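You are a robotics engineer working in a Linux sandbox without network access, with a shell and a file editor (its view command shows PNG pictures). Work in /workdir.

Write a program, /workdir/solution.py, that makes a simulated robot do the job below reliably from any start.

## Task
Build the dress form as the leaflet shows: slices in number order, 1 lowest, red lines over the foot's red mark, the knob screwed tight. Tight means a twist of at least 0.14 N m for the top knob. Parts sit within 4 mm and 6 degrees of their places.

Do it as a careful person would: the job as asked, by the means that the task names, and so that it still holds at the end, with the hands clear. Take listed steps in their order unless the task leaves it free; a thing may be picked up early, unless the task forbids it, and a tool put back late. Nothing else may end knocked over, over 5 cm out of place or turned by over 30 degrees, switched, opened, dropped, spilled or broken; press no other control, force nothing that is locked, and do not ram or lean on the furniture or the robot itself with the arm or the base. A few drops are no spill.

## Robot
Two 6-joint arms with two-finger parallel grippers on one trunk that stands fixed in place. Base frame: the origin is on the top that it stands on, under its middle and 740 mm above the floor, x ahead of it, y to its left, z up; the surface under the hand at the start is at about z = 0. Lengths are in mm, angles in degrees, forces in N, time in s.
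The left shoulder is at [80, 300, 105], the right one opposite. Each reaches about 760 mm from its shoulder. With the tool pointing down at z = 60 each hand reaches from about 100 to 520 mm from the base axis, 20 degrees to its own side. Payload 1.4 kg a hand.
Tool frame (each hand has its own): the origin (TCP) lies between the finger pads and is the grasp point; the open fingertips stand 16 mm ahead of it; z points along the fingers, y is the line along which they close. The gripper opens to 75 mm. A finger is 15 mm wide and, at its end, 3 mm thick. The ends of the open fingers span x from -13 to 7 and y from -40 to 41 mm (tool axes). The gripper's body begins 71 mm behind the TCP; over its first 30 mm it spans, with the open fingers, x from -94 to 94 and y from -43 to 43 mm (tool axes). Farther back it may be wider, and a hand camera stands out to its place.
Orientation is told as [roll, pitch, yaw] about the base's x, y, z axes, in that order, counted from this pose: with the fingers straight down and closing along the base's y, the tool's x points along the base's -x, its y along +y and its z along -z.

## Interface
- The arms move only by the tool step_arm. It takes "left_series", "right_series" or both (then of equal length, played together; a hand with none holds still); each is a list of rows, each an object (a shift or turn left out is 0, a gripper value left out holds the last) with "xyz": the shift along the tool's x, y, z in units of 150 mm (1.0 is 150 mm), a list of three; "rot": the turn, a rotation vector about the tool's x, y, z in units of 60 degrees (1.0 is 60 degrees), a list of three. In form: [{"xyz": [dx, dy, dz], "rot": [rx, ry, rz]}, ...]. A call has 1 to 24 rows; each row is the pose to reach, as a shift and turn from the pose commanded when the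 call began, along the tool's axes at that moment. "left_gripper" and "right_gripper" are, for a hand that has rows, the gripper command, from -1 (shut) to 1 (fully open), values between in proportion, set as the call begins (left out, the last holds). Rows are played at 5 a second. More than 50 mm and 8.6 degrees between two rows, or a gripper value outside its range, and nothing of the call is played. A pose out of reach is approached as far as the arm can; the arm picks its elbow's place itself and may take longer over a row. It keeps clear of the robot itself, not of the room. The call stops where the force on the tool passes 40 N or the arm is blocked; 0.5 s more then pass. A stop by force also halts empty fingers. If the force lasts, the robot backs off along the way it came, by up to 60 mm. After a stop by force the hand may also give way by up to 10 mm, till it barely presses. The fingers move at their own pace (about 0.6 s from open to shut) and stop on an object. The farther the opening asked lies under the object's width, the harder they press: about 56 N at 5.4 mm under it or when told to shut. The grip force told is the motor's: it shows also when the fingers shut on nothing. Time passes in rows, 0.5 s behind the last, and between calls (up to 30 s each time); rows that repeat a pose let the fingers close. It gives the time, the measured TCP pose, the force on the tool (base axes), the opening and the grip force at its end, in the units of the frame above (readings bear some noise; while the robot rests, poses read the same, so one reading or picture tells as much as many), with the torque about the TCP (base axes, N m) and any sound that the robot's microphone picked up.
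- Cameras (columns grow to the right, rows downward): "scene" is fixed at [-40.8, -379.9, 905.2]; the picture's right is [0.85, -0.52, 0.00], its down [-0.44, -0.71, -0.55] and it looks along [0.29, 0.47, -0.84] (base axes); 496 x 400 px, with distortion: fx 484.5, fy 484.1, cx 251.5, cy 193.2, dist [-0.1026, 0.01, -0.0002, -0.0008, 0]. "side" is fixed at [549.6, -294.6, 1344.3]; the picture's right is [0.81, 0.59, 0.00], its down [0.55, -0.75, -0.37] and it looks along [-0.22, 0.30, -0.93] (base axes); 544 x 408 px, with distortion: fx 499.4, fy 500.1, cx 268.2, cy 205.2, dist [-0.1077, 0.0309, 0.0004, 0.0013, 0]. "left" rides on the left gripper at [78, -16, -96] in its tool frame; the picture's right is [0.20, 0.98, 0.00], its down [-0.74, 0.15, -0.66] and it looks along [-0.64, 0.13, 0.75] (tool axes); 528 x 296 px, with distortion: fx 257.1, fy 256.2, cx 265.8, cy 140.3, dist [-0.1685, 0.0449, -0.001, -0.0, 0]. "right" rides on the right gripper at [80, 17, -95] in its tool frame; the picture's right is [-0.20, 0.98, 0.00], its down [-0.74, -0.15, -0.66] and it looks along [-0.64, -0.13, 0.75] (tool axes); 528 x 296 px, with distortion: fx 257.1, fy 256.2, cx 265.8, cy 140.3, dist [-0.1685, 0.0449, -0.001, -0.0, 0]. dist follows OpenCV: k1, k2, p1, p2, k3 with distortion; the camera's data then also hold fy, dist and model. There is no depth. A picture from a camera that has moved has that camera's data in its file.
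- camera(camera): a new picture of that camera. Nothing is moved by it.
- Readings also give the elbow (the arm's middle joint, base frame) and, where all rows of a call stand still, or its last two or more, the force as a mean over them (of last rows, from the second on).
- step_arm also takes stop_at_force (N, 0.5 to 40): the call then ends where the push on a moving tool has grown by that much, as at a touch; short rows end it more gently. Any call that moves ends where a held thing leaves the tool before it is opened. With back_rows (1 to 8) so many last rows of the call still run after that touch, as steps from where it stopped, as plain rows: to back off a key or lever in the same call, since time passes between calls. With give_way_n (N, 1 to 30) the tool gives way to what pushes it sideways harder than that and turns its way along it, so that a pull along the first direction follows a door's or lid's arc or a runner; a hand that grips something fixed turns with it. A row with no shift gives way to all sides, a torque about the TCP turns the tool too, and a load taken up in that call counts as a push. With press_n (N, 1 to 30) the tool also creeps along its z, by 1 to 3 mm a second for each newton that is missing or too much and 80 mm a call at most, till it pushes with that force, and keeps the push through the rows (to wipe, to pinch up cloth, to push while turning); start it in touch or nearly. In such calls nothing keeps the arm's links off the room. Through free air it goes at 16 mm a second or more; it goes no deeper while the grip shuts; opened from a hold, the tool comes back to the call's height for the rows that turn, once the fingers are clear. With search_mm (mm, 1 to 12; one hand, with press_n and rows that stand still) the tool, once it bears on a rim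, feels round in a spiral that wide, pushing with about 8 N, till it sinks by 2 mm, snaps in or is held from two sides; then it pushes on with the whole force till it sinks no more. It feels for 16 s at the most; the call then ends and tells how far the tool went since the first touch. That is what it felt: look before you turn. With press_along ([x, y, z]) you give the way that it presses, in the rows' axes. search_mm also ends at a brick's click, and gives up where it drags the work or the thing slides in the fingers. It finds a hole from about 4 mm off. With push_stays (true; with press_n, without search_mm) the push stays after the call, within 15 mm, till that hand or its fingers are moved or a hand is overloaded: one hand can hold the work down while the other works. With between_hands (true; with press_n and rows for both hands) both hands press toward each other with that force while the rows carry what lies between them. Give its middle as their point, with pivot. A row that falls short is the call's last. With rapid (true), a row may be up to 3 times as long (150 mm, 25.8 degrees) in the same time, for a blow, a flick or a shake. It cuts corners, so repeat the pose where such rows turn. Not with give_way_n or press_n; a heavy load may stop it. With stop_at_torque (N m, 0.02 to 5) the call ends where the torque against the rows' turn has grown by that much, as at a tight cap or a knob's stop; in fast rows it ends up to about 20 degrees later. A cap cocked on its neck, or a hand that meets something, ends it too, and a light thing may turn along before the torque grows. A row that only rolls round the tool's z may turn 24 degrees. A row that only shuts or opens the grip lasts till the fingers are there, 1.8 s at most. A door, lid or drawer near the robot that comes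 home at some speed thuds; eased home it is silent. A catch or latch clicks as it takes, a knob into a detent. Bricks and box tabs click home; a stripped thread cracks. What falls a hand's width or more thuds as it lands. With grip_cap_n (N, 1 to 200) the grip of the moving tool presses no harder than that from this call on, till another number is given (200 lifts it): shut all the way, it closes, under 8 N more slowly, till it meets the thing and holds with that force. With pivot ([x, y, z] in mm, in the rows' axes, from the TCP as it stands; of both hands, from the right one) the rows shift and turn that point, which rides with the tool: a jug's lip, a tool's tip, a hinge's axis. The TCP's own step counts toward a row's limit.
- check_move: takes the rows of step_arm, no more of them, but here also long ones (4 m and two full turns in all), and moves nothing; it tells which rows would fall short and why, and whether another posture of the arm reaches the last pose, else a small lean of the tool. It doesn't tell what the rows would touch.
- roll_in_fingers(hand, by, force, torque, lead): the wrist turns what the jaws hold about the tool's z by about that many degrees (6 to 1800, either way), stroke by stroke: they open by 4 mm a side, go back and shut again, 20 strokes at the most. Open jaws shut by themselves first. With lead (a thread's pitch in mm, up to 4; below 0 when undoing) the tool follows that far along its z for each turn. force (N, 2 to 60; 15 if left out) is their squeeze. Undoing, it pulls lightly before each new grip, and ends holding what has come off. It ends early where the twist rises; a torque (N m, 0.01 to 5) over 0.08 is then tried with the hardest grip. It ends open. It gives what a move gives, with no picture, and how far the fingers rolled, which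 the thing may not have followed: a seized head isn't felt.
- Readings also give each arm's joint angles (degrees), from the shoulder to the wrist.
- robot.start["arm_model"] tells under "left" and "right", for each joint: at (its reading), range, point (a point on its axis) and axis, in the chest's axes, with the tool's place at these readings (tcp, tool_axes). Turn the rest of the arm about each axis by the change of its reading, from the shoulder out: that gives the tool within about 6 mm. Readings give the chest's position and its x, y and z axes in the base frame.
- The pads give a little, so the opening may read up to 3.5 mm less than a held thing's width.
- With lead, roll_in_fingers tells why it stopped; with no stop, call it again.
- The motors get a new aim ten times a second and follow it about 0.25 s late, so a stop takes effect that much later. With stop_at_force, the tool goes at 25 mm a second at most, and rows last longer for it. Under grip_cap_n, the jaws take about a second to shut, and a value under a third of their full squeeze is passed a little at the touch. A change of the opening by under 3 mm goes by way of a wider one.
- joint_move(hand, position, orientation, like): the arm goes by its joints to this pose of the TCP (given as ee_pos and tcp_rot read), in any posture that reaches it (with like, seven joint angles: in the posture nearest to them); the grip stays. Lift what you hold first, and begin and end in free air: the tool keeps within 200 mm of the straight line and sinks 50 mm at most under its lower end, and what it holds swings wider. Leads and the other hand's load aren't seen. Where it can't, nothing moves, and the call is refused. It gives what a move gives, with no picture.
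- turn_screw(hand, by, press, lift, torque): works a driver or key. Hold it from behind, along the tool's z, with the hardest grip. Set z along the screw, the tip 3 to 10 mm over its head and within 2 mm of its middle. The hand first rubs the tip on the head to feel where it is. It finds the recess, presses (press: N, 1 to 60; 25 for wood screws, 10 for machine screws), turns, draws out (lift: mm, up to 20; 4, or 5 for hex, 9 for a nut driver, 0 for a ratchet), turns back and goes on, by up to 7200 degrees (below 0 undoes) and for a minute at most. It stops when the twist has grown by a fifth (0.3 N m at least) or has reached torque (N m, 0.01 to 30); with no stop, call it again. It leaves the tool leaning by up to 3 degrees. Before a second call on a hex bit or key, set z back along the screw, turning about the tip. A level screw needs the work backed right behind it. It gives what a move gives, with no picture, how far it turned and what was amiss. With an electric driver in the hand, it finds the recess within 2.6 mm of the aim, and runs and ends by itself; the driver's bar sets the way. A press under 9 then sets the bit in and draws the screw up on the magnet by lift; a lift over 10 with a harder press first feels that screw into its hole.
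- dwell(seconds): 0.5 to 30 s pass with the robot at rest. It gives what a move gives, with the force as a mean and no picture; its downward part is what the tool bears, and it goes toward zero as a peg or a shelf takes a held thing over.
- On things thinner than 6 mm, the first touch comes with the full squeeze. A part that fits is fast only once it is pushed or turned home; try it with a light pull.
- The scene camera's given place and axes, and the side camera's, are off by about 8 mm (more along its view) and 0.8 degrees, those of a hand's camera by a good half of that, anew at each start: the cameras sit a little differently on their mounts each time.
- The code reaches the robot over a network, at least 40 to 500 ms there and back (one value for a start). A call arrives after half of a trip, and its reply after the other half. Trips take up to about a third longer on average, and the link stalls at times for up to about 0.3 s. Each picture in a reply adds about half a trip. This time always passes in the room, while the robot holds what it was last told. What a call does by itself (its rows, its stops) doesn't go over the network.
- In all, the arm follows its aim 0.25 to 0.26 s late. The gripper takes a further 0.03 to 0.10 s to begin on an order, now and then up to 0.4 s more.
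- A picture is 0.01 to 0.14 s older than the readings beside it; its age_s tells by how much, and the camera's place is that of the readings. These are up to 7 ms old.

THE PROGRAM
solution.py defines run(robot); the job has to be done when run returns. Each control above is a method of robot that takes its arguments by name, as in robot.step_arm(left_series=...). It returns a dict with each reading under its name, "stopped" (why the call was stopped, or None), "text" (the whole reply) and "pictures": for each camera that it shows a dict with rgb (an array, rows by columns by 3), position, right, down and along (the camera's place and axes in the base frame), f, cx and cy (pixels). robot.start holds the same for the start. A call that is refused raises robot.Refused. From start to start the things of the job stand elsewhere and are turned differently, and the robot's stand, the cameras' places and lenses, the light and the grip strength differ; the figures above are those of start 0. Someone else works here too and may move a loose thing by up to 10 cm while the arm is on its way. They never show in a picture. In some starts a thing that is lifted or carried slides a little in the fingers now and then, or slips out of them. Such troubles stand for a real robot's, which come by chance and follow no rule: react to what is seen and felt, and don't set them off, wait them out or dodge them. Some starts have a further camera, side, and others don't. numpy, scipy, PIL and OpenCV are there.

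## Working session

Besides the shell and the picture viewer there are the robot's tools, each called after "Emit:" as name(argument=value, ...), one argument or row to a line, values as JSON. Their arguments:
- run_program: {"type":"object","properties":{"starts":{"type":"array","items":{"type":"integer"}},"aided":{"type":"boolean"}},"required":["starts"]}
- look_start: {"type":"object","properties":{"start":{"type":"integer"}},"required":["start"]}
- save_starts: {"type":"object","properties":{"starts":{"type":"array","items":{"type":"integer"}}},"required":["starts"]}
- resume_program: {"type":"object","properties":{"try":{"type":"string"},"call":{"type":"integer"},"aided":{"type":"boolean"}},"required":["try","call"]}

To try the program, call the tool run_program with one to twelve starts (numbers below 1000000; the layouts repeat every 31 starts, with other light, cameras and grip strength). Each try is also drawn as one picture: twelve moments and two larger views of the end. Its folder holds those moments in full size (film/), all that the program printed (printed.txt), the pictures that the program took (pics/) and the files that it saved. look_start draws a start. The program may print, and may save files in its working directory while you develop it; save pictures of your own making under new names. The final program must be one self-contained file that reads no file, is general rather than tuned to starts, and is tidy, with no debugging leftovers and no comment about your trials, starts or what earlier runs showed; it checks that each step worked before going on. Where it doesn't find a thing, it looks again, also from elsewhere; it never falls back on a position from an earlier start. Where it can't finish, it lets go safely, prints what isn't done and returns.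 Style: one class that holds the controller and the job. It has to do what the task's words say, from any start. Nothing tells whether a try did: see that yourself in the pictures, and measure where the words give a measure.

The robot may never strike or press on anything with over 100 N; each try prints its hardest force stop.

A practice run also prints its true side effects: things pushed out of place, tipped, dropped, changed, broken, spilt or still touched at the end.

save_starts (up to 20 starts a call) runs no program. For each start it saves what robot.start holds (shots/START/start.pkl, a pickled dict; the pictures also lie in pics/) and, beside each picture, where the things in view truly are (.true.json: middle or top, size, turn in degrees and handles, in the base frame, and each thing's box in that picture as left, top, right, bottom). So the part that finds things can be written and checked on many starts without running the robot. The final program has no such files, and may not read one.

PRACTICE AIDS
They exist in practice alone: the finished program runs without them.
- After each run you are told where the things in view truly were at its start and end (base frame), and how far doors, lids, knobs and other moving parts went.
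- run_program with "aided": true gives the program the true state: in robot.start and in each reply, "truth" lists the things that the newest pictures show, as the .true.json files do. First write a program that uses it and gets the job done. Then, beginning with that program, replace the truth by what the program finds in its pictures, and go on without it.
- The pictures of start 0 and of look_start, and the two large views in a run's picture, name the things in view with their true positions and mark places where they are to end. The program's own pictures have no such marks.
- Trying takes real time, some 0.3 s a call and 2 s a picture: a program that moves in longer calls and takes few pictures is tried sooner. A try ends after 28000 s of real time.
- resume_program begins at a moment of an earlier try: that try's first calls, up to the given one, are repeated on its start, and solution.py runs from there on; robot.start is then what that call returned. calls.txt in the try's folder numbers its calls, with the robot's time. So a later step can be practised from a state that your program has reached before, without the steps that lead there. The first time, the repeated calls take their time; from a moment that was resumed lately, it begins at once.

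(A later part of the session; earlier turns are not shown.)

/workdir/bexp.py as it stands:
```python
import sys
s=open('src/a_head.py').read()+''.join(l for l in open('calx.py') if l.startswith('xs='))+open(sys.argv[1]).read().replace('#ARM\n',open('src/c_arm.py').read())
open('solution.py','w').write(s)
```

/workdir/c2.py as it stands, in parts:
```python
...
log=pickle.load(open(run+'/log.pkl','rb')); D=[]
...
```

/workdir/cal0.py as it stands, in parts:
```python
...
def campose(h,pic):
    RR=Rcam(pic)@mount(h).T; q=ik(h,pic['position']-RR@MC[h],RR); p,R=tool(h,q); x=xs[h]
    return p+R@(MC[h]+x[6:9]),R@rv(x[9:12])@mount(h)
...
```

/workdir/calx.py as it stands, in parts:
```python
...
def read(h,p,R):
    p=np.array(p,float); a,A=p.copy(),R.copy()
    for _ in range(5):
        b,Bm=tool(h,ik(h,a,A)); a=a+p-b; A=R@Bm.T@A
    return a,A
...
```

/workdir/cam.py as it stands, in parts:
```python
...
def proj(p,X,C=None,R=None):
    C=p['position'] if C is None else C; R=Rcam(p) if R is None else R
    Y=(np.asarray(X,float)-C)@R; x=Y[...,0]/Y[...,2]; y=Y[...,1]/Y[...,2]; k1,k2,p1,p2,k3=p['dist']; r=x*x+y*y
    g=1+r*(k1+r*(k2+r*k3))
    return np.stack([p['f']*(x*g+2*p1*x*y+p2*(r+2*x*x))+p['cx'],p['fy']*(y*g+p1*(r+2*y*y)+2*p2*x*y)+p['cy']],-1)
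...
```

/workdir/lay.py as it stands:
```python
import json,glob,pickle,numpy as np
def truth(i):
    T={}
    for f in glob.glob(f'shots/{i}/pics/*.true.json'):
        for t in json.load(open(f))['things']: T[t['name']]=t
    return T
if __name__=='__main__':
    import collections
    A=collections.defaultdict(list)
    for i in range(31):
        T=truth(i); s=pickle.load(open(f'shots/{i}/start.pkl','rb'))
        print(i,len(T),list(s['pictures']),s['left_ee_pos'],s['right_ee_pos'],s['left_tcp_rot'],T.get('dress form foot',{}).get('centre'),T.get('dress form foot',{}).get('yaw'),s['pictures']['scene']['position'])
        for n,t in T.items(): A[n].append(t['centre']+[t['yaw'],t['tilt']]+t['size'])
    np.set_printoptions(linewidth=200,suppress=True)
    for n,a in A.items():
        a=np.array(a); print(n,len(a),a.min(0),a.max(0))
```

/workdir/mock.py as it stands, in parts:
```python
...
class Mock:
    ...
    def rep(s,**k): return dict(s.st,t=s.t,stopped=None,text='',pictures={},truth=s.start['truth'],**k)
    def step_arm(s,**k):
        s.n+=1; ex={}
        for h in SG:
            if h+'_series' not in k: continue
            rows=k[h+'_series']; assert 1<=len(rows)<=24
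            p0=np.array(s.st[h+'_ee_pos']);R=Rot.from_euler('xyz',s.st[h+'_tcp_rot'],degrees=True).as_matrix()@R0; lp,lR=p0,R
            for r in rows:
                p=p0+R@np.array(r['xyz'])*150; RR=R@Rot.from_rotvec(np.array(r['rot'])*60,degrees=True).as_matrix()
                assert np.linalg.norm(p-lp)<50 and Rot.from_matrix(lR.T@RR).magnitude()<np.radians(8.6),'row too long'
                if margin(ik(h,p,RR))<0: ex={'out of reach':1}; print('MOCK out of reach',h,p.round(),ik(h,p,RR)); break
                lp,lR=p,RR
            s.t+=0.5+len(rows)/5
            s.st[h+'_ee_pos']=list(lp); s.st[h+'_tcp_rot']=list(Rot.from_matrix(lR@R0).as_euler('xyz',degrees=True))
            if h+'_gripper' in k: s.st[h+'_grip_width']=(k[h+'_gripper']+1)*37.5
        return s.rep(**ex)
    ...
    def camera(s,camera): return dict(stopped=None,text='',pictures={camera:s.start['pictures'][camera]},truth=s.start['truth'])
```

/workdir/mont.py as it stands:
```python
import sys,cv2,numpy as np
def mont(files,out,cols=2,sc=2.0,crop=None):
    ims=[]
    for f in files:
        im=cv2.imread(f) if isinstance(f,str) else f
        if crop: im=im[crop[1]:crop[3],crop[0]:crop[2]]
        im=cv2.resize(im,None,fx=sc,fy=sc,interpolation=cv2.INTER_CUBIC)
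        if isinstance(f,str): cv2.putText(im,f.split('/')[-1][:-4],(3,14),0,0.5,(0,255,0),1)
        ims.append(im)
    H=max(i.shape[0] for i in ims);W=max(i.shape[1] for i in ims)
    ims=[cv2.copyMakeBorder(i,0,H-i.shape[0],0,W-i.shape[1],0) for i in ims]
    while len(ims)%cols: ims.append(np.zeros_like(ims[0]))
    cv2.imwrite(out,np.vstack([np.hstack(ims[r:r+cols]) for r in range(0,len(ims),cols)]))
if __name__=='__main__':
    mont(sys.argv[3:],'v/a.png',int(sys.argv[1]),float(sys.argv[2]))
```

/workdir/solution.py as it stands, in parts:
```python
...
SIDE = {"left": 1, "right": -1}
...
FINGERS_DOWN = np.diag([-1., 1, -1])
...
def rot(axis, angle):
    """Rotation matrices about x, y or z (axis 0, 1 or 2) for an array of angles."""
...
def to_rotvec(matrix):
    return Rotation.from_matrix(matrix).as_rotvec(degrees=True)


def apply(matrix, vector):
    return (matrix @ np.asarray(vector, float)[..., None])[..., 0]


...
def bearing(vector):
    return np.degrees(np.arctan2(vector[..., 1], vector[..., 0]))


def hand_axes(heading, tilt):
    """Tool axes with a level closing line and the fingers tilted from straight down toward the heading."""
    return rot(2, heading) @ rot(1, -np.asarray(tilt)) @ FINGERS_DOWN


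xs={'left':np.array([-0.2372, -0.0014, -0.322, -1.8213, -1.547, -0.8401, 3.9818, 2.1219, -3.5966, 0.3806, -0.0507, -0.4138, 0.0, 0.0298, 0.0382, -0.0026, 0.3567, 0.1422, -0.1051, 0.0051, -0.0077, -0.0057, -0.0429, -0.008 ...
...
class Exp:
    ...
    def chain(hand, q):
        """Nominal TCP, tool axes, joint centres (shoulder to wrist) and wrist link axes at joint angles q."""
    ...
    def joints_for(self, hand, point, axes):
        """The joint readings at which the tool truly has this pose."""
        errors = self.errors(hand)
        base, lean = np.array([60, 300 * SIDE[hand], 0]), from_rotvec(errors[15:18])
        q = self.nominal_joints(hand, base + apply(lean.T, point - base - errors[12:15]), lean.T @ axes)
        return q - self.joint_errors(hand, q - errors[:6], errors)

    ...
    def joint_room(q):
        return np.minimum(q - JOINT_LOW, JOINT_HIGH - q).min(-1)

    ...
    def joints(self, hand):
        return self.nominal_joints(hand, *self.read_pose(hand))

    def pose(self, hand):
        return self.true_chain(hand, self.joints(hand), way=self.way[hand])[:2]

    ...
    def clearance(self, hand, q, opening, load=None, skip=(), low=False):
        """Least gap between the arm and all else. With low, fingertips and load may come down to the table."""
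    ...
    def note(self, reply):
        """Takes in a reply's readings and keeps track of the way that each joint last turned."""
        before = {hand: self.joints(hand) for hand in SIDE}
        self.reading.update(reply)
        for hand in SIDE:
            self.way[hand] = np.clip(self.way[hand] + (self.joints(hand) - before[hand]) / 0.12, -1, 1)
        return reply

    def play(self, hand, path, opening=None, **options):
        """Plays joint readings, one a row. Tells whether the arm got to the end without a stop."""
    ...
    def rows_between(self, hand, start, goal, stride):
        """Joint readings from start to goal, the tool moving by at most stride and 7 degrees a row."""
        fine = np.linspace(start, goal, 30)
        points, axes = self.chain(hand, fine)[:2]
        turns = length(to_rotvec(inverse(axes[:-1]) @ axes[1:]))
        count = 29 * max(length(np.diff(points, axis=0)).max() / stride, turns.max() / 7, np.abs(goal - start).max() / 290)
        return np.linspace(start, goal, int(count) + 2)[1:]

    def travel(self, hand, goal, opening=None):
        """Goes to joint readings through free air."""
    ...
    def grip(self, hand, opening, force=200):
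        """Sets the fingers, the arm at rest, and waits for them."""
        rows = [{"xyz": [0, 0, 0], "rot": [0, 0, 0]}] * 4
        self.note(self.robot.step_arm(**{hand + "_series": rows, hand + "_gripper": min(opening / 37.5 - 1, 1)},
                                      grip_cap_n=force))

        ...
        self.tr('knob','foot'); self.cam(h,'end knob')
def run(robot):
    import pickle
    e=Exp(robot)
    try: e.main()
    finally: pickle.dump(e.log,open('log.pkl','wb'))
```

```bash
cd /workdir; cat > build.py <<'E'
import sys,glob
parts=sorted(glob.glob('src/*.py'))
s=''.join(open(p).read() for p in parts)
if len(sys.argv)>1:
    s=s[:s.index('\ndef run(robot)')] if '\ndef run(robot)' in s else s
    s+='\n'+open(sys.argv[1]).read()
open('solution.py','w').write(s)
E
cat > gat.py <<'E'
ROOM_CORNER=np.array([-200.,-900,0]); ROOM_CELL=8
SURVEY=[[45,-10,82,80,60,100],[25,5,65,82,45,95],[0,-12,90,80,45,105],[-25,5,70,80,40,100],[-50,-10,85,80,45,95],[-75,10,65,80,40,100],
   [-60,-5,80,80,135,-105],[-40,10,62,80,135,-100],[-15,-10,85,80,135,-100],[10,5,65,82,140,-95],[35,-5,80,80,135,-105],[55,10,62,82,135,-100]]
MC=np.array([78.5,-16.3,-96])
class Exp:
#ARM
    def __init__(self,robot):
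        self.robot=robot; self.reading=dict(robot.start); self.way={h:np.zeros(6) for h in SIDE}; self.random=np.random.default_rng(0)
        self.log=[]; self.T={}; self.cal=False
        X,Y,Z=np.meshgrid(np.arange(-200,900,8),np.arange(-900,1000,8),np.arange(0,420,8),indexing='ij'); self.G=X,Y,Z
        self.room=np.maximum(Z-270,150-np.hypot(X-60,np.abs(Y)-300))
    def errors(self,h): x=xs[h]; return np.r_[x[:12],x[30:36],x[12:30]]*self.cal
    def load_balls(self,h): return None
    def posts(self,skip):
        P=[[60,300,55,150],[60,-300,55,150],[-5,0,40,1000],[0,0,55,90]]
        for n,t in self.T.items():
            if n in skip or 'rail' in n: continue
            c=t['centre']; a,b,hh=t['size']
            if 'foot' in n: P+=[[c[0],c[1],53,14],[c[0],c[1],7,252]]
            else: P+=[[*(np.array(c)+rot(2,t['yaw'])@[k*(a-b)/2,0,0])[:2],b/2+1,hh] for k in(-1,0,1)]
        return np.array(P,float)
    def cam(self,c,tag):
        r=self.robot.camera(camera=c); self.log.append((tag,dict({k:v for k,v in self.reading.items() if k.startswith(('left_','right_'))},way=dict(self.way),pictures=r['pictures']))); return r
    def rise(self,hand,height):
        here,axes=self.pose(hand); radial=bearing(here-[60,300*SIDE[hand],0])
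        leans=rot(2,radial)@rot(1,-np.arange(0,70.))@rot(2,-radial)@axes
        path=[self.joints(hand)]
        for z in np.linspace(here[2],height,int((height-here[2])/20)+2)[1:]:
            q=self.joints_for(hand,np.r_[here[:2],z],leans)
            path.extend(self.rows_between(hand,path[-1],q[np.argmax(np.minimum(self.joint_room(q),4))],30))
        self.play(hand,path[1:],0)
    def view(self,h,target,dist):
        hd,t=[a.ravel() for a in np.meshgrid(np.arange(-110,111,10.)+bearing(target-[60,300*SIDE[h],0]),np.arange(-25,46,5.))]
        R=hand_axes(hd,t); ray=np.array([-0.45,0.1*SIDE[h],0.887]); P=target-apply(R,dist*ray+MC*[1,SIDE[h],1])
        q=self.joints_for(h,P,R); k=self.joint_room(q)>4
        if k.any(): k[k]=self.clearance(h,q[k],0)>18
        return [(h,a,b,c) for a,b,c in zip(hd[k],t[k],q[k])]
    def main(self):
        for h in SIDE: self.rise(h,315)
        for h in('right','left'):
            for q in SURVEY:
                self.travel(h,np.array(q,float)); self.cam(h,'survey')
            self.travel(h,np.array([-60,-30,90,60,90,0.]))
        if 'truth' not in self.robot.start: return
        for w in(15,30,45,60,75,0):
            for h in SIDE: self.grip(h,w); self.cam(h,'fingers')
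        X,Y,Z=self.G; self.cal=True; self.T={t['name']:t for t in self.robot.start['truth']}
        occ=((X-520+0.09*(Y-100)>Z*0.53)&(Z<270)&(Y>-160)&(Y<290))|((Y<-255)&(X>200)&(Z<48))
        self.room=ndimage.distance_transform_edt(~occ)*8-4
        for h in SIDE:
            for n,t in self.T.items():
                if 'rail' in n or (t['centre'][1]>60)!=(h=='left'): continue
                c=np.r_[t['centre'][:2],10.]
                V=self.view(h,c,175); L=[v for v in self.view(h,c,165) if 30<=v[2]<=40]
                W=[min(V,key=lambda v:v[2])] if V else []
                if L:
                    a=[v[1] for v in L]; W+=[min(L,key=lambda v:abs(v[1]-b)) for b in np.linspace(min(a),max(a),3)]
                print(n,[(int(v[1]),int(v[2])) for v in W])
                for v in W:
                    try: self.travel(h,v[3]); self.cam(h,'part '+n)
                    except Trouble as e: print(e)
            self.travel(h,np.array([-60,-30,90,60,90,0.]))
def run(robot):
    import pickle
    e=Exp(robot)
    try: e.main()
    finally: pickle.dump(e.log,open('log.pkl','wb'))
E
python3 bexp.py gat.py; time python3 -c "
import solution,mock
m=mock.Mock(0);solution.run(m);print(m.n,m.t)
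for i in (4,8,10,13):
    m=mock.Mock(i); del m.start['truth']; m.rep=lambda **k:dict(m.st,t=m.t,stopped=None,text='',**k); m.camera=lambda camera:dict(pictures={}); solution.run(m); print(i,m.n,m.t)
" | cut -c1-200 | tail -30
```

```text
dress form foot [(-115, 45)]
turned stem [(-132, -15)]
hem plate [(110, -25), (-69, 30), (10, 30), (80, 30)]
number two slice [(-110, -25), (-100, 30), (0, 30), (99, 30)]
number three slice [(-152, -25), (-132, 30), (-12, 30), (47, 30)]
number four slice [(-113, -25), (-93, 30), (-43, 30), (76, 30)]
number eight slice [(53, -25), (-116, 30), (-56, 30), (13, 30)]
number one slice [(-64, -25), (-14, 30), (65, 30), (145, 30)]
number five slice [(-55, -25), (-35, 30), (54, 30), (154, 30)]
number six slice [(-28, -25), (91, 30), (131, 30), (181, 30)]
number seven slice [(-84, -25), (-64, 30), (25, 30), (125, 30)]
number nine slice [(-72, -25), (-12, 30), (47, 30), (117, 30)]
pale neck [(-51, -25), (-31, 30), (58, 30), (158, 30)]
brass collar [(-79, -25), (-49, 30), (70, 30), (120, 30)]
top knob [(-73, -25)]
117 352.70000000000016
4 32 75.39999999999998
8 32 71.8
10 32 75.19999999999999
13 32 75.39999999999998
real	0m8.528s
user	0m8.356s
sys	0m0.301s
```

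```bash
cd /workdir; python3 - <<'E'
s=open('gat.py').read()
s=s.replace("V=self.view(h,c,175); L=[v for v in self.view(h,c,165) if 30<=v[2]<=40]","c[2]=t['size'][2]/2+2 if 'foot' not in n else 10; d=250 if 'foot' in n else 170 if 'stem' in n or 'knob' in n else 160\n                V=self.view(h,c,d+15); L=[v for v in self.view(h,c,d) if 30<=v[2]<=40]")
s=s.replace("self.clearance(h,q[k],0)>18","self.clearance(h,q[k],0)>12")
open('gat.py','w').write(s)
E
python3 bexp.py gat.py; time python3 -c "
import solution,mock
m=mock.Mock(0);solution.run(m);print(m.n,m.t)
" | cut -c1-200 | tail -30
```

```text
dress form foot [(-115, 20), (-115, 30), (-35, 30), (44, 30)]
turned stem [(-132, -25), (-112, 30), (-2, 30), (57, 30)]
hem plate [(-99, -25), (-69, 30), (10, 30), (80, 30)]
number two slice [(-110, -25), (-100, 30), (0, 30), (99, 30)]
number three slice [(-152, -25), (-132, 30), (-12, 30), (47, 30)]
number four slice [(-113, -25), (-93, 30), (26, 30), (86, 30)]
number eight slice [(53, -25), (-116, 30), (-46, 30), (23, 30)]
number one slice [(-64, -25), (-24, 40), (55, 30), (145, 30)]
number five slice [(-55, -25), (-35, 30), (54, 30), (154, 30)]
number six slice [(-28, -25), (81, 30), (131, 30), (181, 30)]
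number seven slice [(-84, -25), (-64, 30), (25, 30), (125, 30)]
number nine slice [(-72, -25), (-22, 35), (47, 30), (117, 30)]
pale neck [(-51, -25), (-31, 30), (58, 30), (158, 30)]
brass collar [(-79, -25), (-59, 30), (10, 30), (120, 30)]
top knob [(-73, -25), (-53, 30), (36, 30), (136, 30)]
128 387.4000000000002
real	0m7.247s
user	0m7.169s
sys	0m0.256s
```

Emit:
run_program(
  starts=[0],
  aided=true,
)

```text
start 0: the program ran to its end; ended at 447 s after 224 calls; force stops 0; side effects: none; picture: runs/010_start0/film.png
truly, at the start (base frame, mm): dress form foot middle [329.0, 107.0, 125.0], turned -91.0 degrees; turned stem middle [259.0, 219.0, 16.0], turned 3.0 degrees; hem plate middle [509.0, 387.0, 5.0], turned -16.0 degrees; number one slice middle [342.0, -16.0, 9.0], turned 0.0 degrees; number two slice middle [419.0, 298.0, 9.0], turned 158.0 degrees; number three slice middle [192.0, 178.0, 9.0], turned -101.0 degrees; number four slice middle [226.0, 289.0, 9.0], turned 158.0 degrees; number five slice middle [232.0, -55.0, 9.0], turned 76.0 degrees; number six slice middle [108.0, 26.0, 9.0], turned 114.0 degrees; number seven slice middle [348.0, -162.0, 9.0], turned -170.0 degrees; number eight slice middle [373.0, 205.0, 9.0], turned 179.0 degrees; number nine slice middle [446.0, -1.0, 9.0], turned -84.0 degrees; pale neck middle [258.0, 24.0, 9.0], turned 86.0 degrees; brass collar middle [229.0, -201.0, 5.0], turned 144.0 degrees; top knob middle [349.0, -89.0, 14.0], turned -45.0 degrees; peg rail middle [330.0, -276.0, 22.0], turned 0.0 degrees
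truly, at the end (base frame, mm): dress form foot middle [329.0, 107.0, 125.0], turned -91.0 degrees; turned stem middle [259.0, 219.0, 16.0], turned 3.0 degrees; hem plate middle [509.0, 387.0, 5.0], turned -16.0 degrees; number one slice middle [342.0, -16.0, 9.0], turned 0.0 degrees; number two slice middle [419.0, 298.0, 9.0], turned 158.0 degrees; number three slice middle [192.0, 178.0, 9.0], turned -101.0 degrees; number four slice middle [226.0, 289.0, 9.0], turned 158.0 degrees; number five slice middle [232.0, -55.0, 9.0], turned 76.0 degrees; number six slice middle [108.0, 26.0, 9.0], turned 114.0 degrees; number seven slice middle [348.0, -162.0, 9.0], turned -170.0 degrees; number eight slice middle [373.0, 205.0, 9.0], turned 179.0 degrees; number nine slice middle [446.0, -1.0, 9.0], turned -84.0 degrees; pale neck middle [258.0, 24.0, 9.0], turned 86.0 degrees; brass collar middle [229.0, -201.0, 5.0], turned 144.0 degrees; top knob middle [349.0, -89.0, 14.0], turned -45.0 degrees; folded yellow t-shirt middle [316.0, 551.0, 30.0], turned -89.0 degrees
dress form foot [(-115, 20), (-115, 30), (-35, 30), (44, 30)]
turned stem [(-132, -25), (-112, 30), (-2, 30), (57, 30)]
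hem plate [(-99, -25), (-69, 30), (10, 30), (80, 30)]
number two slice [(-110, -25), (-100, 30), (0, 30), (99, 30)]
number three slice [(-152, -25), (-132, 30), (-12, 30), (47, 30)]
number four slice [(-113, -25), (-93, 30), (26, 30), (86, 30)]
number eight slice [(53, -25), (-116, 30), (-46, 30), (23, 30)]
number one slice [(-64, -25), (-24, 40), (55, 30), (145, 30)]
number five slice [(-55, -25), (-35, 30), (54, 30), (154, 30)]
number six slice [(-28, -25), (81, 30), (131, 30), (181, 30)]
number seven slice [(-84, -25), (-64, 30), (25, 30), (125, 30)]
number nine slice [(-72, -25), (-22, 35), (47, 30), (117, 30)]
pale neck [(-51, -25), (-31, 30), (58, 30), (158, 30)]
brass collar [(-79, -25), (-59, 30), (10, 30), (120, 30)]
top knob [(-73, -25), (-53, 30), (36, 30), (136, 30)]
```

```bash
cd /workdir; sed -i "s/if 'truth' not in self.robot.start: return/return/" gat.py; python3 bexp.py gat.py
```

```text
(no output)
```

Emit:
run_program(
  starts=[4,5,8,12,13,23],
  aided=true,
)

```text
start 4: the program ran to its end; ended at 114 s after 56 calls; force stops 0; side effects: none; picture: runs/011_start4/film.png
truly, at the start (base frame, mm): dress form foot middle [320.0, 511.0, 125.0], turned -61.0 degrees; turned stem middle [477.0, 596.0, 16.0], turned 126.0 degrees; hem plate middle [382.0, 688.0, 5.0], turned -148.0 degrees; number one slice middle [351.0, 375.0, 9.0], turned 101.0 degrees; number two slice middle [150.0, 708.0, 9.0], turned 173.0 degrees; number three slice middle [466.0, 444.0, 9.0], turned 57.0 degrees; number four slice middle [272.0, 703.0, 9.0], turned 173.0 degrees; number five slice middle [232.0, 234.0, 9.0], turned -173.0 degrees; number six slice middle [367.0, 259.0, 9.0], turned 170.0 degrees; number seven slice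 middle [144.0, 171.0, 9.0], turned -86.0 degrees; number eight slice middle [137.0, 553.0, 9.0], turned -90.0 degrees; number nine slice middle [228.0, 342.0, 9.0], turned 5.0 degrees; pale neck middle [201.0, 481.0, 9.0], turned 86.0 degrees; brass collar middle [429.0, 345.0, 5.0], turned -43.0 degrees; top knob middle [485.0, 272.0, 14.0], turned -88.0 degrees; name bar middle [455.0, -240.0, 11.0], turned -90.0 degrees
truly, at the end (base frame, mm): dress form foot middle [320.0, 511.0, 125.0], turned -61.0 degrees; turned stem middle [477.0, 596.0, 16.0], turned 126.0 degrees; hem plate middle [382.0, 688.0, 5.0], turned -148.0 degrees; number one slice middle [351.0, 375.0, 9.0], turned 101.0 degrees; number two slice middle [150.0, 708.0, 9.0], turned 173.0 degrees; number three slice middle [466.0, 444.0, 9.0], turned 57.0 degrees; number four slice middle [272.0, 703.0, 9.0], turned 173.0 degrees; number five slice middle [232.0, 234.0, 9.0], turned -173.0 degrees; number six slice middle [367.0, 259.0, 9.0], turned 170.0 degrees; number seven slice middle [144.0, 171.0, 9.0], turned -86.0 degrees; number eight slice middle [137.0, 553.0, 9.0], turned -90.0 degrees; number nine slice middle [228.0, 342.0, 9.0], turned 5.0 degrees; pale neck middle [201.0, 481.0, 9.0], turned 86.0 degrees; brass collar middle [429.0, 345.0, 5.0], turned -43.0 degrees; top knob middle [485.0, 272.0, 14.0], turned -88.0 degrees; stepped cheek middle [305.0, -415.0, 84.0], turned -90.0 degrees

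start 5: the program ran to its end; ended at 103 s after 56 calls; force stops 0; side effects: none; picture: runs/011_start5/film.png
truly, at the start (base frame, mm): dress form foot middle [189.0, 221.0, 125.0], turned -14.0 degrees; turned stem middle [483.0, 355.0, 16.0], turned 129.0 degrees; hem plate middle [423.0, 439.0, 5.0], turned -89.0 degrees; number one slice middle [389.0, -21.0, 9.0], turned 57.0 degrees; number two slice middle [394.0, 535.0, 9.0], turned -91.0 degrees; number three slice middle [257.0, 360.0, 9.0], turned 155.0 degrees; number four slice middle [182.0, 468.0, 9.0], turned -155.0 degrees; number five slice middle [191.0, 44.0, 9.0], turned -179.0 degrees; number six slice middle [485.0, 186.0, 9.0], turned 95.0 degrees; number seven slice middle [175.0, -39.0, 9.0], turned -68.0 degrees; number eight slice middle [379.0, 346.0, 9.0], turned -141.0 degrees; number nine slice middle [387.0, 198.0, 9.0], turned -64.0 degrees; pale neck middle [312.0, 120.0, 9.0], turned -158.0 degrees; brass collar middle [563.0, -11.0, 5.0], turned 64.0 degrees; top knob middle [477.0, -42.0, 14.0], turned -143.0 degrees; peg rail middle [330.0, -262.0, 22.0], turned 0.0 degrees
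truly, at the end (base frame, mm): dress form foot middle [189.0, 221.0, 125.0], turned -14.0 degrees; turned stem middle [483.0, 355.0, 16.0], turned 129.0 degrees; hem plate middle [423.0, 439.0, 5.0], turned -89.0 degrees; number one slice middle [389.0, -21.0, 9.0], turned 57.0 degrees; number two slice middle [394.0, 535.0, 9.0], turned -91.0 degrees; number three slice middle [257.0, 360.0, 9.0], turned 155.0 degrees; number four slice middle [182.0, 468.0, 9.0], turned -155.0 degrees; number five slice middle [191.0, 44.0, 9.0], turned -179.0 degrees; number six slice middle [485.0, 186.0, 9.0], turned 95.0 degrees; number seven slice middle [175.0, -39.0, 9.0], turned -68.0 degrees; number eight slice middle [379.0, 346.0, 9.0], turned -141.0 degrees; number nine slice middle [387.0, 198.0, 9.0], turned -64.0 degrees; pale neck middle [312.0, 120.0, 9.0], turned -158.0 degrees; brass collar middle [563.0, -11.0, 5.0], turned 64.0 degrees; top knob middle [477.0, -42.0, 14.0], turned -143.0 degrees; stepped cheek middle [305.0, -615.0, 84.0], turned -90.0 degrees

start 8: the program ran to its end; ended at 82 s after 56 calls; force stops 0; side effects: none; picture: runs/011_start8/film.png
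truly, at the start (base frame, mm): dress form foot middle [341.0, 245.0, 125.0], turned -87.0 degrees; turned stem middle [343.0, 395.0, 16.0], turned -172.0 degrees; hem plate middle [497.0, 541.0, 5.0], turned 147.0 degrees; number one slice middle [465.0, -6.0, 9.0], turned -156.0 degrees; number two slice middle [453.0, 447.0, 9.0], turned 23.0 degrees; number three slice middle [194.0, 363.0, 9.0], turned -9.0 degrees; number four slice middle [175.0, 462.0, 9.0], turned 175.0 degrees; number five slice middle [283.0, 149.0, 9.0], turned -5.0 degrees; number six slice middle [122.0, 3.0, 9.0], turned 57.0 degrees; number seven slice middle [294.0, 58.0, 9.0], turned 15.0 degrees; number eight slice middle [186.0, 193.0, 9.0], turned -53.0 degrees; number nine slice middle [477.0, 317.0, 9.0], turned 66.0 degrees; pale neck middle [224.0, -18.0, 9.0], turned -176.0 degrees; brass collar middle [401.0, 129.0, 5.0], turned 67.0 degrees; top knob middle [377.0, -7.0, 14.0], turned 48.0 degrees; peg rail middle [330.0, -262.0, 22.0], turned 0.0 degrees
truly, at the end (base frame, mm): dress form foot middle [341.0, 245.0, 125.0], turned -87.0 degrees; turned stem middle [343.0, 395.0, 16.0], turned -172.0 degrees; hem plate middle [497.0, 541.0, 5.0], turned 147.0 degrees; number one slice middle [465.0, -6.0, 9.0], turned -156.0 degrees; number two slice middle [453.0, 447.0, 9.0], turned 23.0 degrees; number three slice middle [194.0, 363.0, 9.0], turned -9.0 degrees; number four slice middle [175.0, 462.0, 9.0], turned 175.0 degrees; number five slice middle [283.0, 149.0, 9.0], turned -5.0 degrees; number six slice middle [122.0, 3.0, 9.0], turned 57.0 degrees; number seven slice middle [294.0, 58.0, 9.0], turned 15.0 degrees; number eight slice middle [186.0,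 193.0, 9.0], turned -53.0 degrees; number nine slice middle [477.0, 317.0, 9.0], turned 66.0 degrees; pale neck middle [224.0, -18.0, 9.0], turned -176.0 degrees; brass collar middle [401.0, 129.0, 5.0], turned 67.0 degrees; top knob middle [377.0, -7.0, 14.0], turned 48.0 degrees; stepped cheek middle [305.0, -615.0, 84.0], turned -90.0 degrees

start 12: the program crashed; ended at 40 s after 26 calls; force stops 0; side effects: none; picture: runs/011_start12/film.png
truly, at the start (base frame, mm): dress form foot middle [119.0, 153.0, 125.0], turned -162.0 degrees; turned stem middle [350.0, 252.0, 16.0], turned 133.0 degrees; hem plate middle [483.0, 495.0, 5.0], turned 11.0 degrees; number one slice middle [283.0, 58.0, 9.0], turned -3.0 degrees; number two slice middle [175.0, 329.0, 9.0], turned -82.0 degrees; number three slice middle [359.0, 531.0, 9.0], turned 139.0 degrees; number four slice middle [173.0, 424.0, 9.0], turned -174.0 degrees; number five slice middle [370.0, 402.0, 9.0], turned -114.0 degrees; number six slice middle [131.0, -41.0, 9.0], turned 30.0 degrees; number seven slice middle [361.0, -31.0, 9.0], turned 171.0 degrees; number eight slice middle [415.0, 64.0, 9.0], turned 80.0 degrees; number nine slice middle [430.0, 193.0, 9.0], turned -107.0 degrees; pale neck middle [255.0, 279.0, 9.0], turned -39.0 degrees; brass collar middle [448.0, -49.0, 5.0], turned -7.0 degrees; top knob middle [272.0, 221.0, 14.0], turned -150.0 degrees; peg rail middle [330.0, -262.0, 22.0], turned 0.0 degrees
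truly, at the end (base frame, mm): dress form foot middle [119.0, 153.0, 125.0], turned -162.0 degrees; turned stem middle [350.0, 252.0, 16.0], turned 133.0 degrees; hem plate middle [483.0, 495.0, 5.0], turned 11.0 degrees; number one slice middle [283.0, 58.0, 9.0], turned -3.0 degrees; number two slice middle [175.0, 329.0, 9.0], turned -82.0 degrees; number three slice middle [359.0, 531.0, 9.0], turned 139.0 degrees; number four slice middle [173.0, 424.0, 9.0], turned -174.0 degrees; number five slice middle [370.0, 402.0, 9.0], turned -114.0 degrees; number six slice middle [131.0, -41.0, 9.0], turned 30.0 degrees; number seven slice middle [361.0, -31.0, 9.0], turned 171.0 degrees; number eight slice middle [415.0, 64.0, 9.0], turned 80.0 degrees; number nine slice middle [430.0, 193.0, 9.0], turned -107.0 degrees; pale neck middle [255.0, 279.0, 9.0], turned -39.0 degrees; brass collar middle [448.0, -49.0, 5.0], turned -7.0 degrees; top knob middle [272.0, 221.0, 14.0], turned -150.0 degrees; stepped cheek middle [305.0, -615.0, 84.0], turned -90.0 degrees
Traceback (most recent call last):
  File "solution.py", line 389, in run
    try: e.main()
         ~~~~~~^^
  File "solution.py", line 364, in main
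    self.travel(h,np.array(q,float)); self.cam(h,'survey')
    ~~~~~~~~~~~^^^^^^^^^^^^^^^^^^^^^
  File "solution.py", line 300, in travel
    raise Trouble(f"the {hand} arm found no free way")
<run_path>.Trouble: the right arm found no free way

start 13: the program ran to its end; ended at 88 s after 56 calls; force stops 0; side effects: none; picture: runs/011_start13/film.png
truly, at the start (base frame, mm): dress form foot middle [305.0, 450.0, 125.0], turned -90.0 degrees; turned stem middle [307.0, 677.0, 16.0], turned 121.0 degrees; hem plate middle [398.0, 691.0, 5.0], turned -128.0 degrees; number one slice middle [418.0, 243.0, 9.0], turned 131.0 degrees; number two slice middle [215.0, 736.0, 9.0], turned -150.0 degrees; number three slice middle [423.0, 439.0, 9.0], turned -19.0 degrees; number four slice middle [214.0, 609.0, 9.0], turned 160.0 degrees; number five slice middle [225.0, 321.0, 9.0], turned -128.0 degrees; number six slice middle [191.0, 433.0, 9.0], turned 108.0 degrees; number seven slice middle [217.0, 151.0, 9.0], turned 88.0 degrees; number eight slice middle [360.0, 585.0, 9.0], turned -169.0 degrees; number nine slice middle [470.0, 518.0, 9.0], turned 5.0 degrees; pale neck middle [329.0, 231.0, 9.0], turned 1.0 degrees; brass collar middle [385.0, 351.0, 5.0], turned 16.0 degrees; top knob middle [504.0, 388.0, 14.0], turned 0.0 degrees; name bar middle [455.0, -240.0, 11.0], turned -90.0 degrees
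truly, at the end (base frame, mm): dress form foot middle [305.0, 450.0, 125.0], turned -90.0 degrees; turned stem middle [307.0, 677.0, 16.0], turned 121.0 degrees; hem plate middle [398.0, 691.0, 5.0], turned -128.0 degrees; number one slice middle [418.0, 243.0, 9.0], turned 131.0 degrees; number two slice middle [215.0, 736.0, 9.0], turned -150.0 degrees; number three slice middle [423.0, 439.0, 9.0], turned -19.0 degrees; number four slice middle [214.0, 609.0, 9.0], turned 160.0 degrees; number five slice middle [225.0, 321.0, 9.0], turned -128.0 degrees; number six slice middle [191.0, 433.0, 9.0], turned 108.0 degrees; number seven slice middle [217.0, 151.0, 9.0], turned 88.0 degrees; number eight slice middle [360.0, 585.0, 9.0], turned -169.0 degrees; number nine slice middle [470.0, 518.0, 9.0], turned 5.0 degrees; pale neck middle [329.0, 231.0, 9.0], turned 1.0 degrees; brass collar middle [385.0, 351.0, 5.0], turned 16.0 degrees; top knob middle [504.0, 388.0, 14.0], turned 0.0 degrees; stepped cheek middle [305.0, -467.0, 84.0], turned -90.0 degrees

start 23: the program ran to its end; ended at 79 s after 56 calls; force stops 0; side effects: none; picture: runs/011_start23/film.png
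truly, at the start (base frame, mm): dress form foot middle [448.0, 49.0, 125.0], turned -105.0 degrees; turned stem middle [459.0, 182.0, 16.0], turned 17.0 degrees; hem plate middle [171.0, 330.0, 5.0], turned 38.0 degrees; number one slice middle [365.0, -156.0, 9.0], turned 91.0 degrees; number two slice middle [424.0, 341.0, 9.0], turned -6.0 degrees; number three slice middle [295.0, 26.0, 9.0], turned 178.0 degrees; number four slice middle [257.0, 216.0, 9.0], turned -172.0 degrees; number five slice middle [335.0, -63.0, 9.0], turned 168.0 degrees; number six slice middle [214.0, -189.0, 9.0], turned -59.0 degrees; number seven slice middle [153.0, -81.0, 9.0], turned -18.0 degrees; number eight slice middle [371.0, 193.0, 9.0], turned 62.0 degrees; number nine slice middle [202.0, 137.0, 9.0], turned -173.0 degrees; pale neck middle [292.0, -131.0, 9.0], turned 142.0 degrees; brass collar middle [404.0, -52.0, 5.0], turned -167.0 degrees; top knob middle [435.0, -173.0, 14.0], turned -53.0 degrees; peg rail middle [330.0, -326.0, 22.0], turned 0.0 degrees
truly, at the end (base frame, mm): dress form foot middle [448.0, 49.0, 125.0], turned -105.0 degrees; turned stem middle [459.0, 182.0, 16.0], turned 17.0 degrees; hem plate middle [171.0, 330.0, 5.0], turned 38.0 degrees; number one slice middle [365.0, -156.0, 9.0], turned 91.0 degrees; number two slice middle [424.0, 341.0, 9.0], turned -6.0 degrees; number three slice middle [295.0, 26.0, 9.0], turned 178.0 degrees; number four slice middle [257.0, 216.0, 9.0], turned -172.0 degrees; number five slice middle [335.0, -63.0, 9.0], turned 168.0 degrees; number six slice middle [214.0, -189.0, 9.0], turned -59.0 degrees; number seven slice middle [153.0, -81.0, 9.0], turned -18.0 degrees; number eight slice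 middle [371.0, 193.0, 9.0], turned 62.0 degrees; number nine slice middle [202.0, 137.0, 9.0], turned -173.0 degrees; pale neck middle [292.0, -131.0, 9.0], turned 142.0 degrees; brass collar middle [404.0, -52.0, 5.0], turned -167.0 degrees; top knob middle [435.0, -173.0, 14.0], turned -53.0 degrees; folded yellow t-shirt middle [316.0, 501.0, 30.0], turned -89.0 degrees
```

```bash
cd /workdir; python3 - <<'E'
import pickle,numpy as np,cv2
from mont import mont
from cal0 import *
from lay import truth
T=truth(0)
L=pickle.load(open('runs/010_start0/log.pkl','rb'))
ims=[]
for t,e in L:
    if not t.startswith('part '): continue
    h=list(e['pictures'])[0]; p=e['pictures'][h]; C,R=campose(h,p); n=t[5:]; c=np.r_[T[n]['centre'][:2],min(T[n]['size'][2],20)/2]
    u=proj(p,c,C,R); r=T[n]['size'][0]*0.68/np.linalg.norm(c-C)*257+5
    M=np.array([[-r/110,0,u[0]+r],[0,-r/110,u[1]+r*0.9]])
    ims.append(cv2.warpAffine(np.ascontiguousarray(p['rgb'][...,::-1]),M,(220,190),flags=cv2.INTER_CUBIC|cv2.WARP_INVERSE_MAP))
mont(ims,'v/a.png',8,1.0)
E
```

```text
(no output)
```

View /workdir/v/a.png

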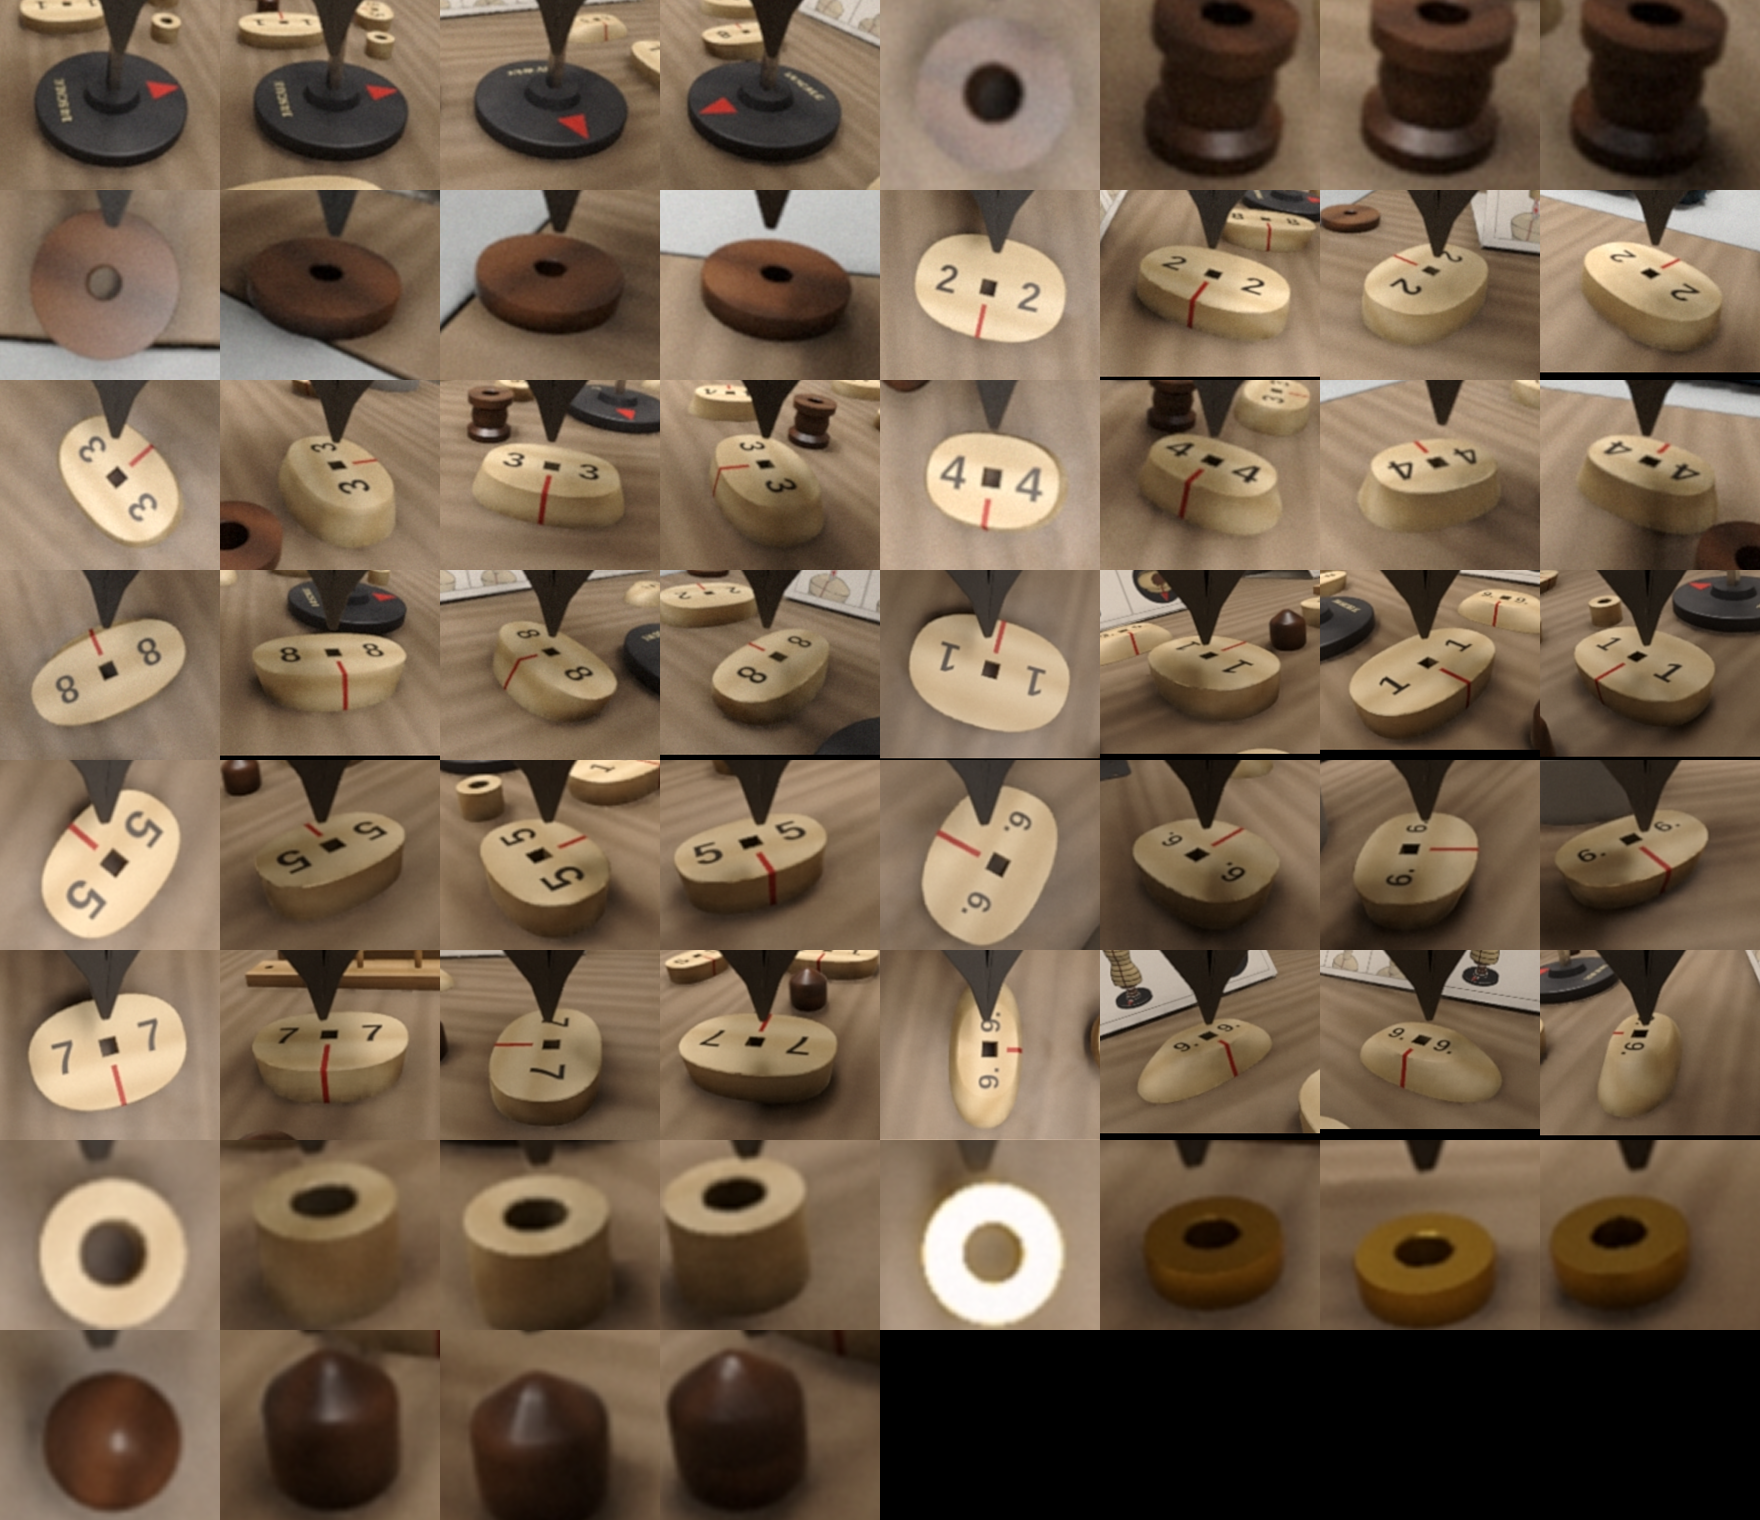

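```bash
cd /workdir; tail -8 runs/011_start12/calls.txt | cut -c1-400; python3 - <<'E'
import pickle,numpy as np
from kin import *
np.set_printoptions(precision=1,suppress=True,linewidth=200)
exec([l for l in open('gat.py').read().split('MC=')[0].split('\n',1)][1])
for s in (4,12,23):
  L=pickle.load(open(f'runs/011_start{s}/log.pkl','rb'))
  for k,(t,e) in enumerate(L[:12]):
    h=list(e['pictures'])[0]; print(s,h,np.array(e[h+'_joint angles'])[[0,1,3,4,5,6]]-SURVEY[k],e[h+'_force'],e[h+'_ft_torque'])
E
```

```text
19 32.8 s step_arm
20 33.1 s camera
21 34.7 s step_arm
22 35.0 s camera
23 36.3 s step_arm
24 37.2 s step_arm
25 38.2 s step_arm
26 39.4 s step_arm
4 right [ 0.2  0.6 -0.6  0.1  0.6  0.3] [1.8, 0.8, 2.0] [-0.01, -0.02, -0.01]
4 right [-0.2 -0.2  0.2  0.1 -0.3 -0.6] [-1.9, -1.0, -3.7] [0.02, -0.07, 0.02]
4 right [ 0.2 -0.3  0.4 -0.2  0.1  0.2] [0.8, -0.3, 1.4] [-0.03, 0.06, -0.03]
4 right [-0.3 -0.2  0.3  0.1  0.  -0.2] [1.3, -0.7, 2.7] [-0.11, 0.07, -0.02]
4 right [ 0.3  0.3 -0.3  0.   0.   0.7] [0.3, -2.1, 1.4] [0.03, 0.0, -0.01]
4 right [ 0.  -0.6  0.7 -0.2  0.  -0.2] [0.2, 2.6, -3.2] [0.02, 0.03, -0.02]
4 right [ 0.  -0.1  0.5 -0.5  0.  -0.4] [0.6, -0.9, 1.8] [0.03, 0.0, 0.0]
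4 right [ 0.1 -0.1 -0.3  0.4  0.1  0.1] [-3.7, 1.2, -3.5] [0.04, -0.02, 0.01]
4 right [-0.3  0.5 -0.4 -0.1 -0.1 -0.1] [-1.7, -0.3, -2.1] [0.04, -0.07, 0.06]
4 right [ 0.  -0.9  1.6 -0.6 -0.3 -0.2] [2.0, 0.0, 0.6] [0.04, 0.08, 0.06]
4 right [-0.1  0.7 -0.9  0.4  0.5  0.3] [1.2, 2.7, 2.5] [-0.02, -0.01, -0.01]
4 right [ 0.3 -0.3  0.4 -0.2 -0.1  0. ] [1.4, 2.2, 2.5] [0.0, 0.04, -0.02]
12 right [ 1.6  0.8 -3.1 -1.9 -1.9  3.5] [1.6, 1.4, -1.7] [0.27, -0.29, -0.02]
12 right [-0.3 -0.9  2.6 -4.5  1.5 -2.3] [0.0, 2.0, -1.1] [0.22, -0.55, 0.02]
12 right [-0.3 -0.2 -0.6  3.2  1.2 -0.8] [-1.7, 2.5, -2.8] [-0.03, -0.32, -0.01]
12 right [-0.6 -0.3  1.4  4.   1.7 -1.6] [1.8, -1.5, 2.7] [-0.06, -0.02, -0.02]
12 right [ 0.3  0.1 -0.8  1.1 -0.1 -0.7] [0.7, -1.0, 0.9] [0.05, -0.01, 0.07]
12 right [-0.1 -0.4  1.2 -0.9  0.7  0.9] [-0.7, 1.2, -1.9] [-0.04, -0.02, 0.06]
12 right [ 0.  -0.2  0.2 -5.  -0.1  0. ] [-2.4, 1.0, -3.8] [-0.34, -0.19, 0.04]
12 right [ 0.6 -0.3  1.4 -3.8 -1.1  2.1] [-3.7, -0.5, -5.4] [-0.36, -0.49, 0.01]
23 right [-0.2 -0.1  0.3 -0.3  0.3 -0.1] [0.4, 0.6, 0.4] [-0.06, -0.05, 0.02]
23 right [ 0.2 -0.3  0.6 -0.1  0.   0.1] [-1.6, -0.5, -2.6] [-0.04, -0.04, -0.06]
23 right [ 0.1  0.1 -0.1  0.   0.  -0.1] [1.2, 0.2, 2.1] [-0.05, 0.02, -0.02]
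23 right [-0.4 -0.5  0.6  0.1  0.2  0. ] [-2.0, 1.8, -2.6] [-0.08, -0.01, -0.06]
23 right [ 0.4  0.4  0.  -0.4 -0.4  0.5] [-0.1, 1.7, -2.6] [-0.02, 0.0, -0.06]
23 right [-0.3 -0.6  0.2  0.1  0.2 -0.3] [1.0, 3.3, -3.6] [0.01, 0.06, 0.01]
23 right [ 0.1  0.2 -0.2 -0.1  0.3  0. ] [-1.2, 1.2, -1.0] [-0.03, -0.05, -0.02]
23 right [ 0.2 -0.4  0.5  0.1  0.1  0. ] [-2.1, 1.0, -2.4] [-0.02, 0.01, 0.01]
23 right [-0.2  0.2 -0.3  0.2  0.  -0.2] [1.6, 0.1, 1.6] [-0.04, -0.01, -0.01]
23 right [ 0.  -0.3  0.1 -0.3 -0.2  0. ] [-2.3, -1.9, -3.2] [0.07, -0.03, 0.05]
23 right [-0.1  0.   0.5  0.   0.5  0.1] [2.1, 1.6, 1.8] [-0.06, 0.0, 0.0]
23 right [ 0.1 -0.1 -0.4  0.3 -0.2  0. ] [-0.1, -2.8, -3.9] [0.03, 0.0, 0.01]
```

```bash
cd /workdir; python3 - <<'E'
s=open('gat.py').read()
a=s.index('    def main(self):'); b=s.index('def run(robot)')
new='''    def send(self,h,path,**k):
        here,A=self.chain(h,self.cmd)[:2]; P,R=self.chain(h,np.atleast_2d(path))[:2]
        rows=[{"xyz":(a/150).tolist(),"rot":(b/60).tolist()} for a,b in zip((P-here)@A,to_rotvec(A.T@R))]
        r=self.note(self.robot.step_arm(**{h+'_series':rows},**k)); self.cmd=np.atleast_2d(path)[-1]
        self.log.append((h,self.cmd,self.joints(h),r[h+'_force'],r[h+'_ft_torque'],r['t'],r['stopped']))
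        return self.cmd-self.joints(h)
    def main(self):
        np.set_printoptions(precision=2,suppress=True,linewidth=200)
        for h in SIDE: self.rise(h,315)
        for h in SIDE:
            q0=np.array([-20,5,70,55,90,0.]); self.travel(h,q0)
            p,A=self.chain(h,q0)[:2]
            r=self.note(self.robot.joint_move(hand=h,position=p.tolist(),orientation=Rotation.from_matrix(A@FINGERS_DOWN).as_euler('xyz',degrees=True).tolist()))
            self.cmd=q0; self.log.append((h,self.cmd,self.joints(h),r[h+'_force'],r[h+'_ft_torque'],r['t'],r['stopped']))
            d=np.array([4,-4,4,-8,8,8.]); E=[]
            for s in(1,0,-1,0):
                E.append(self.send(h,np.linspace(self.cmd,q0+s*d,6)[1:]))
            print(h,'band',np.abs(E[0]+E[3]-E[1]-E[2])/4,'bias',np.mean(E,0))
            if h=='left':
                self.send(h,[self.cmd]*10)
                for k in range(14): self.send(h,self.cmd-d/16)
                self.send(h,[self.cmd]*10)
                for s in(1,-1): self.send(h,np.linspace(self.cmd,q0+s*d,25)[1:])
                self.send(h,np.vstack([q0+d*0.4*(-0.85)**k for k in range(20)]+[q0]*2)*1,rapid=True)
'''
open('fri.py','w').write(s[:a]+new+s[b:])
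E
python3 bexp.py fri.py; cat >> mock.py <<'E'
    def joint_move(s,hand,position,orientation,**k):
        s.st[hand+'_ee_pos']=position; s.st[hand+'_tcp_rot']=orientation; return s.rep()
E
sed -i "s/assert np.linalg.norm(p-lp)<50 and Rot.from_matrix(lR.T@RR).magnitude()<np.radians(8.6),'row too long'/f=3 if k.get('rapid') else 1; assert np.linalg.norm(p-lp)<50*f and Rot.from_matrix(lR.T@RR).magnitude()<np.radians(8.6*f),'row too long'/" mock.py
python3 -c "
import solution,mock
m=mock.Mock(12);solution.run(m);print(m.n,m.t)
" | cut -c1-200 | tail -30
```

```text
left band [0. 0. 0. 0. 0. 0.] bias [ 0. -0.  0. -0.  0. -0.]
right band [0. 0. 0. 0. 0. 0.] bias [ 0. -0.  0. -0.  0. -0.]
31 54.29999999999998
```

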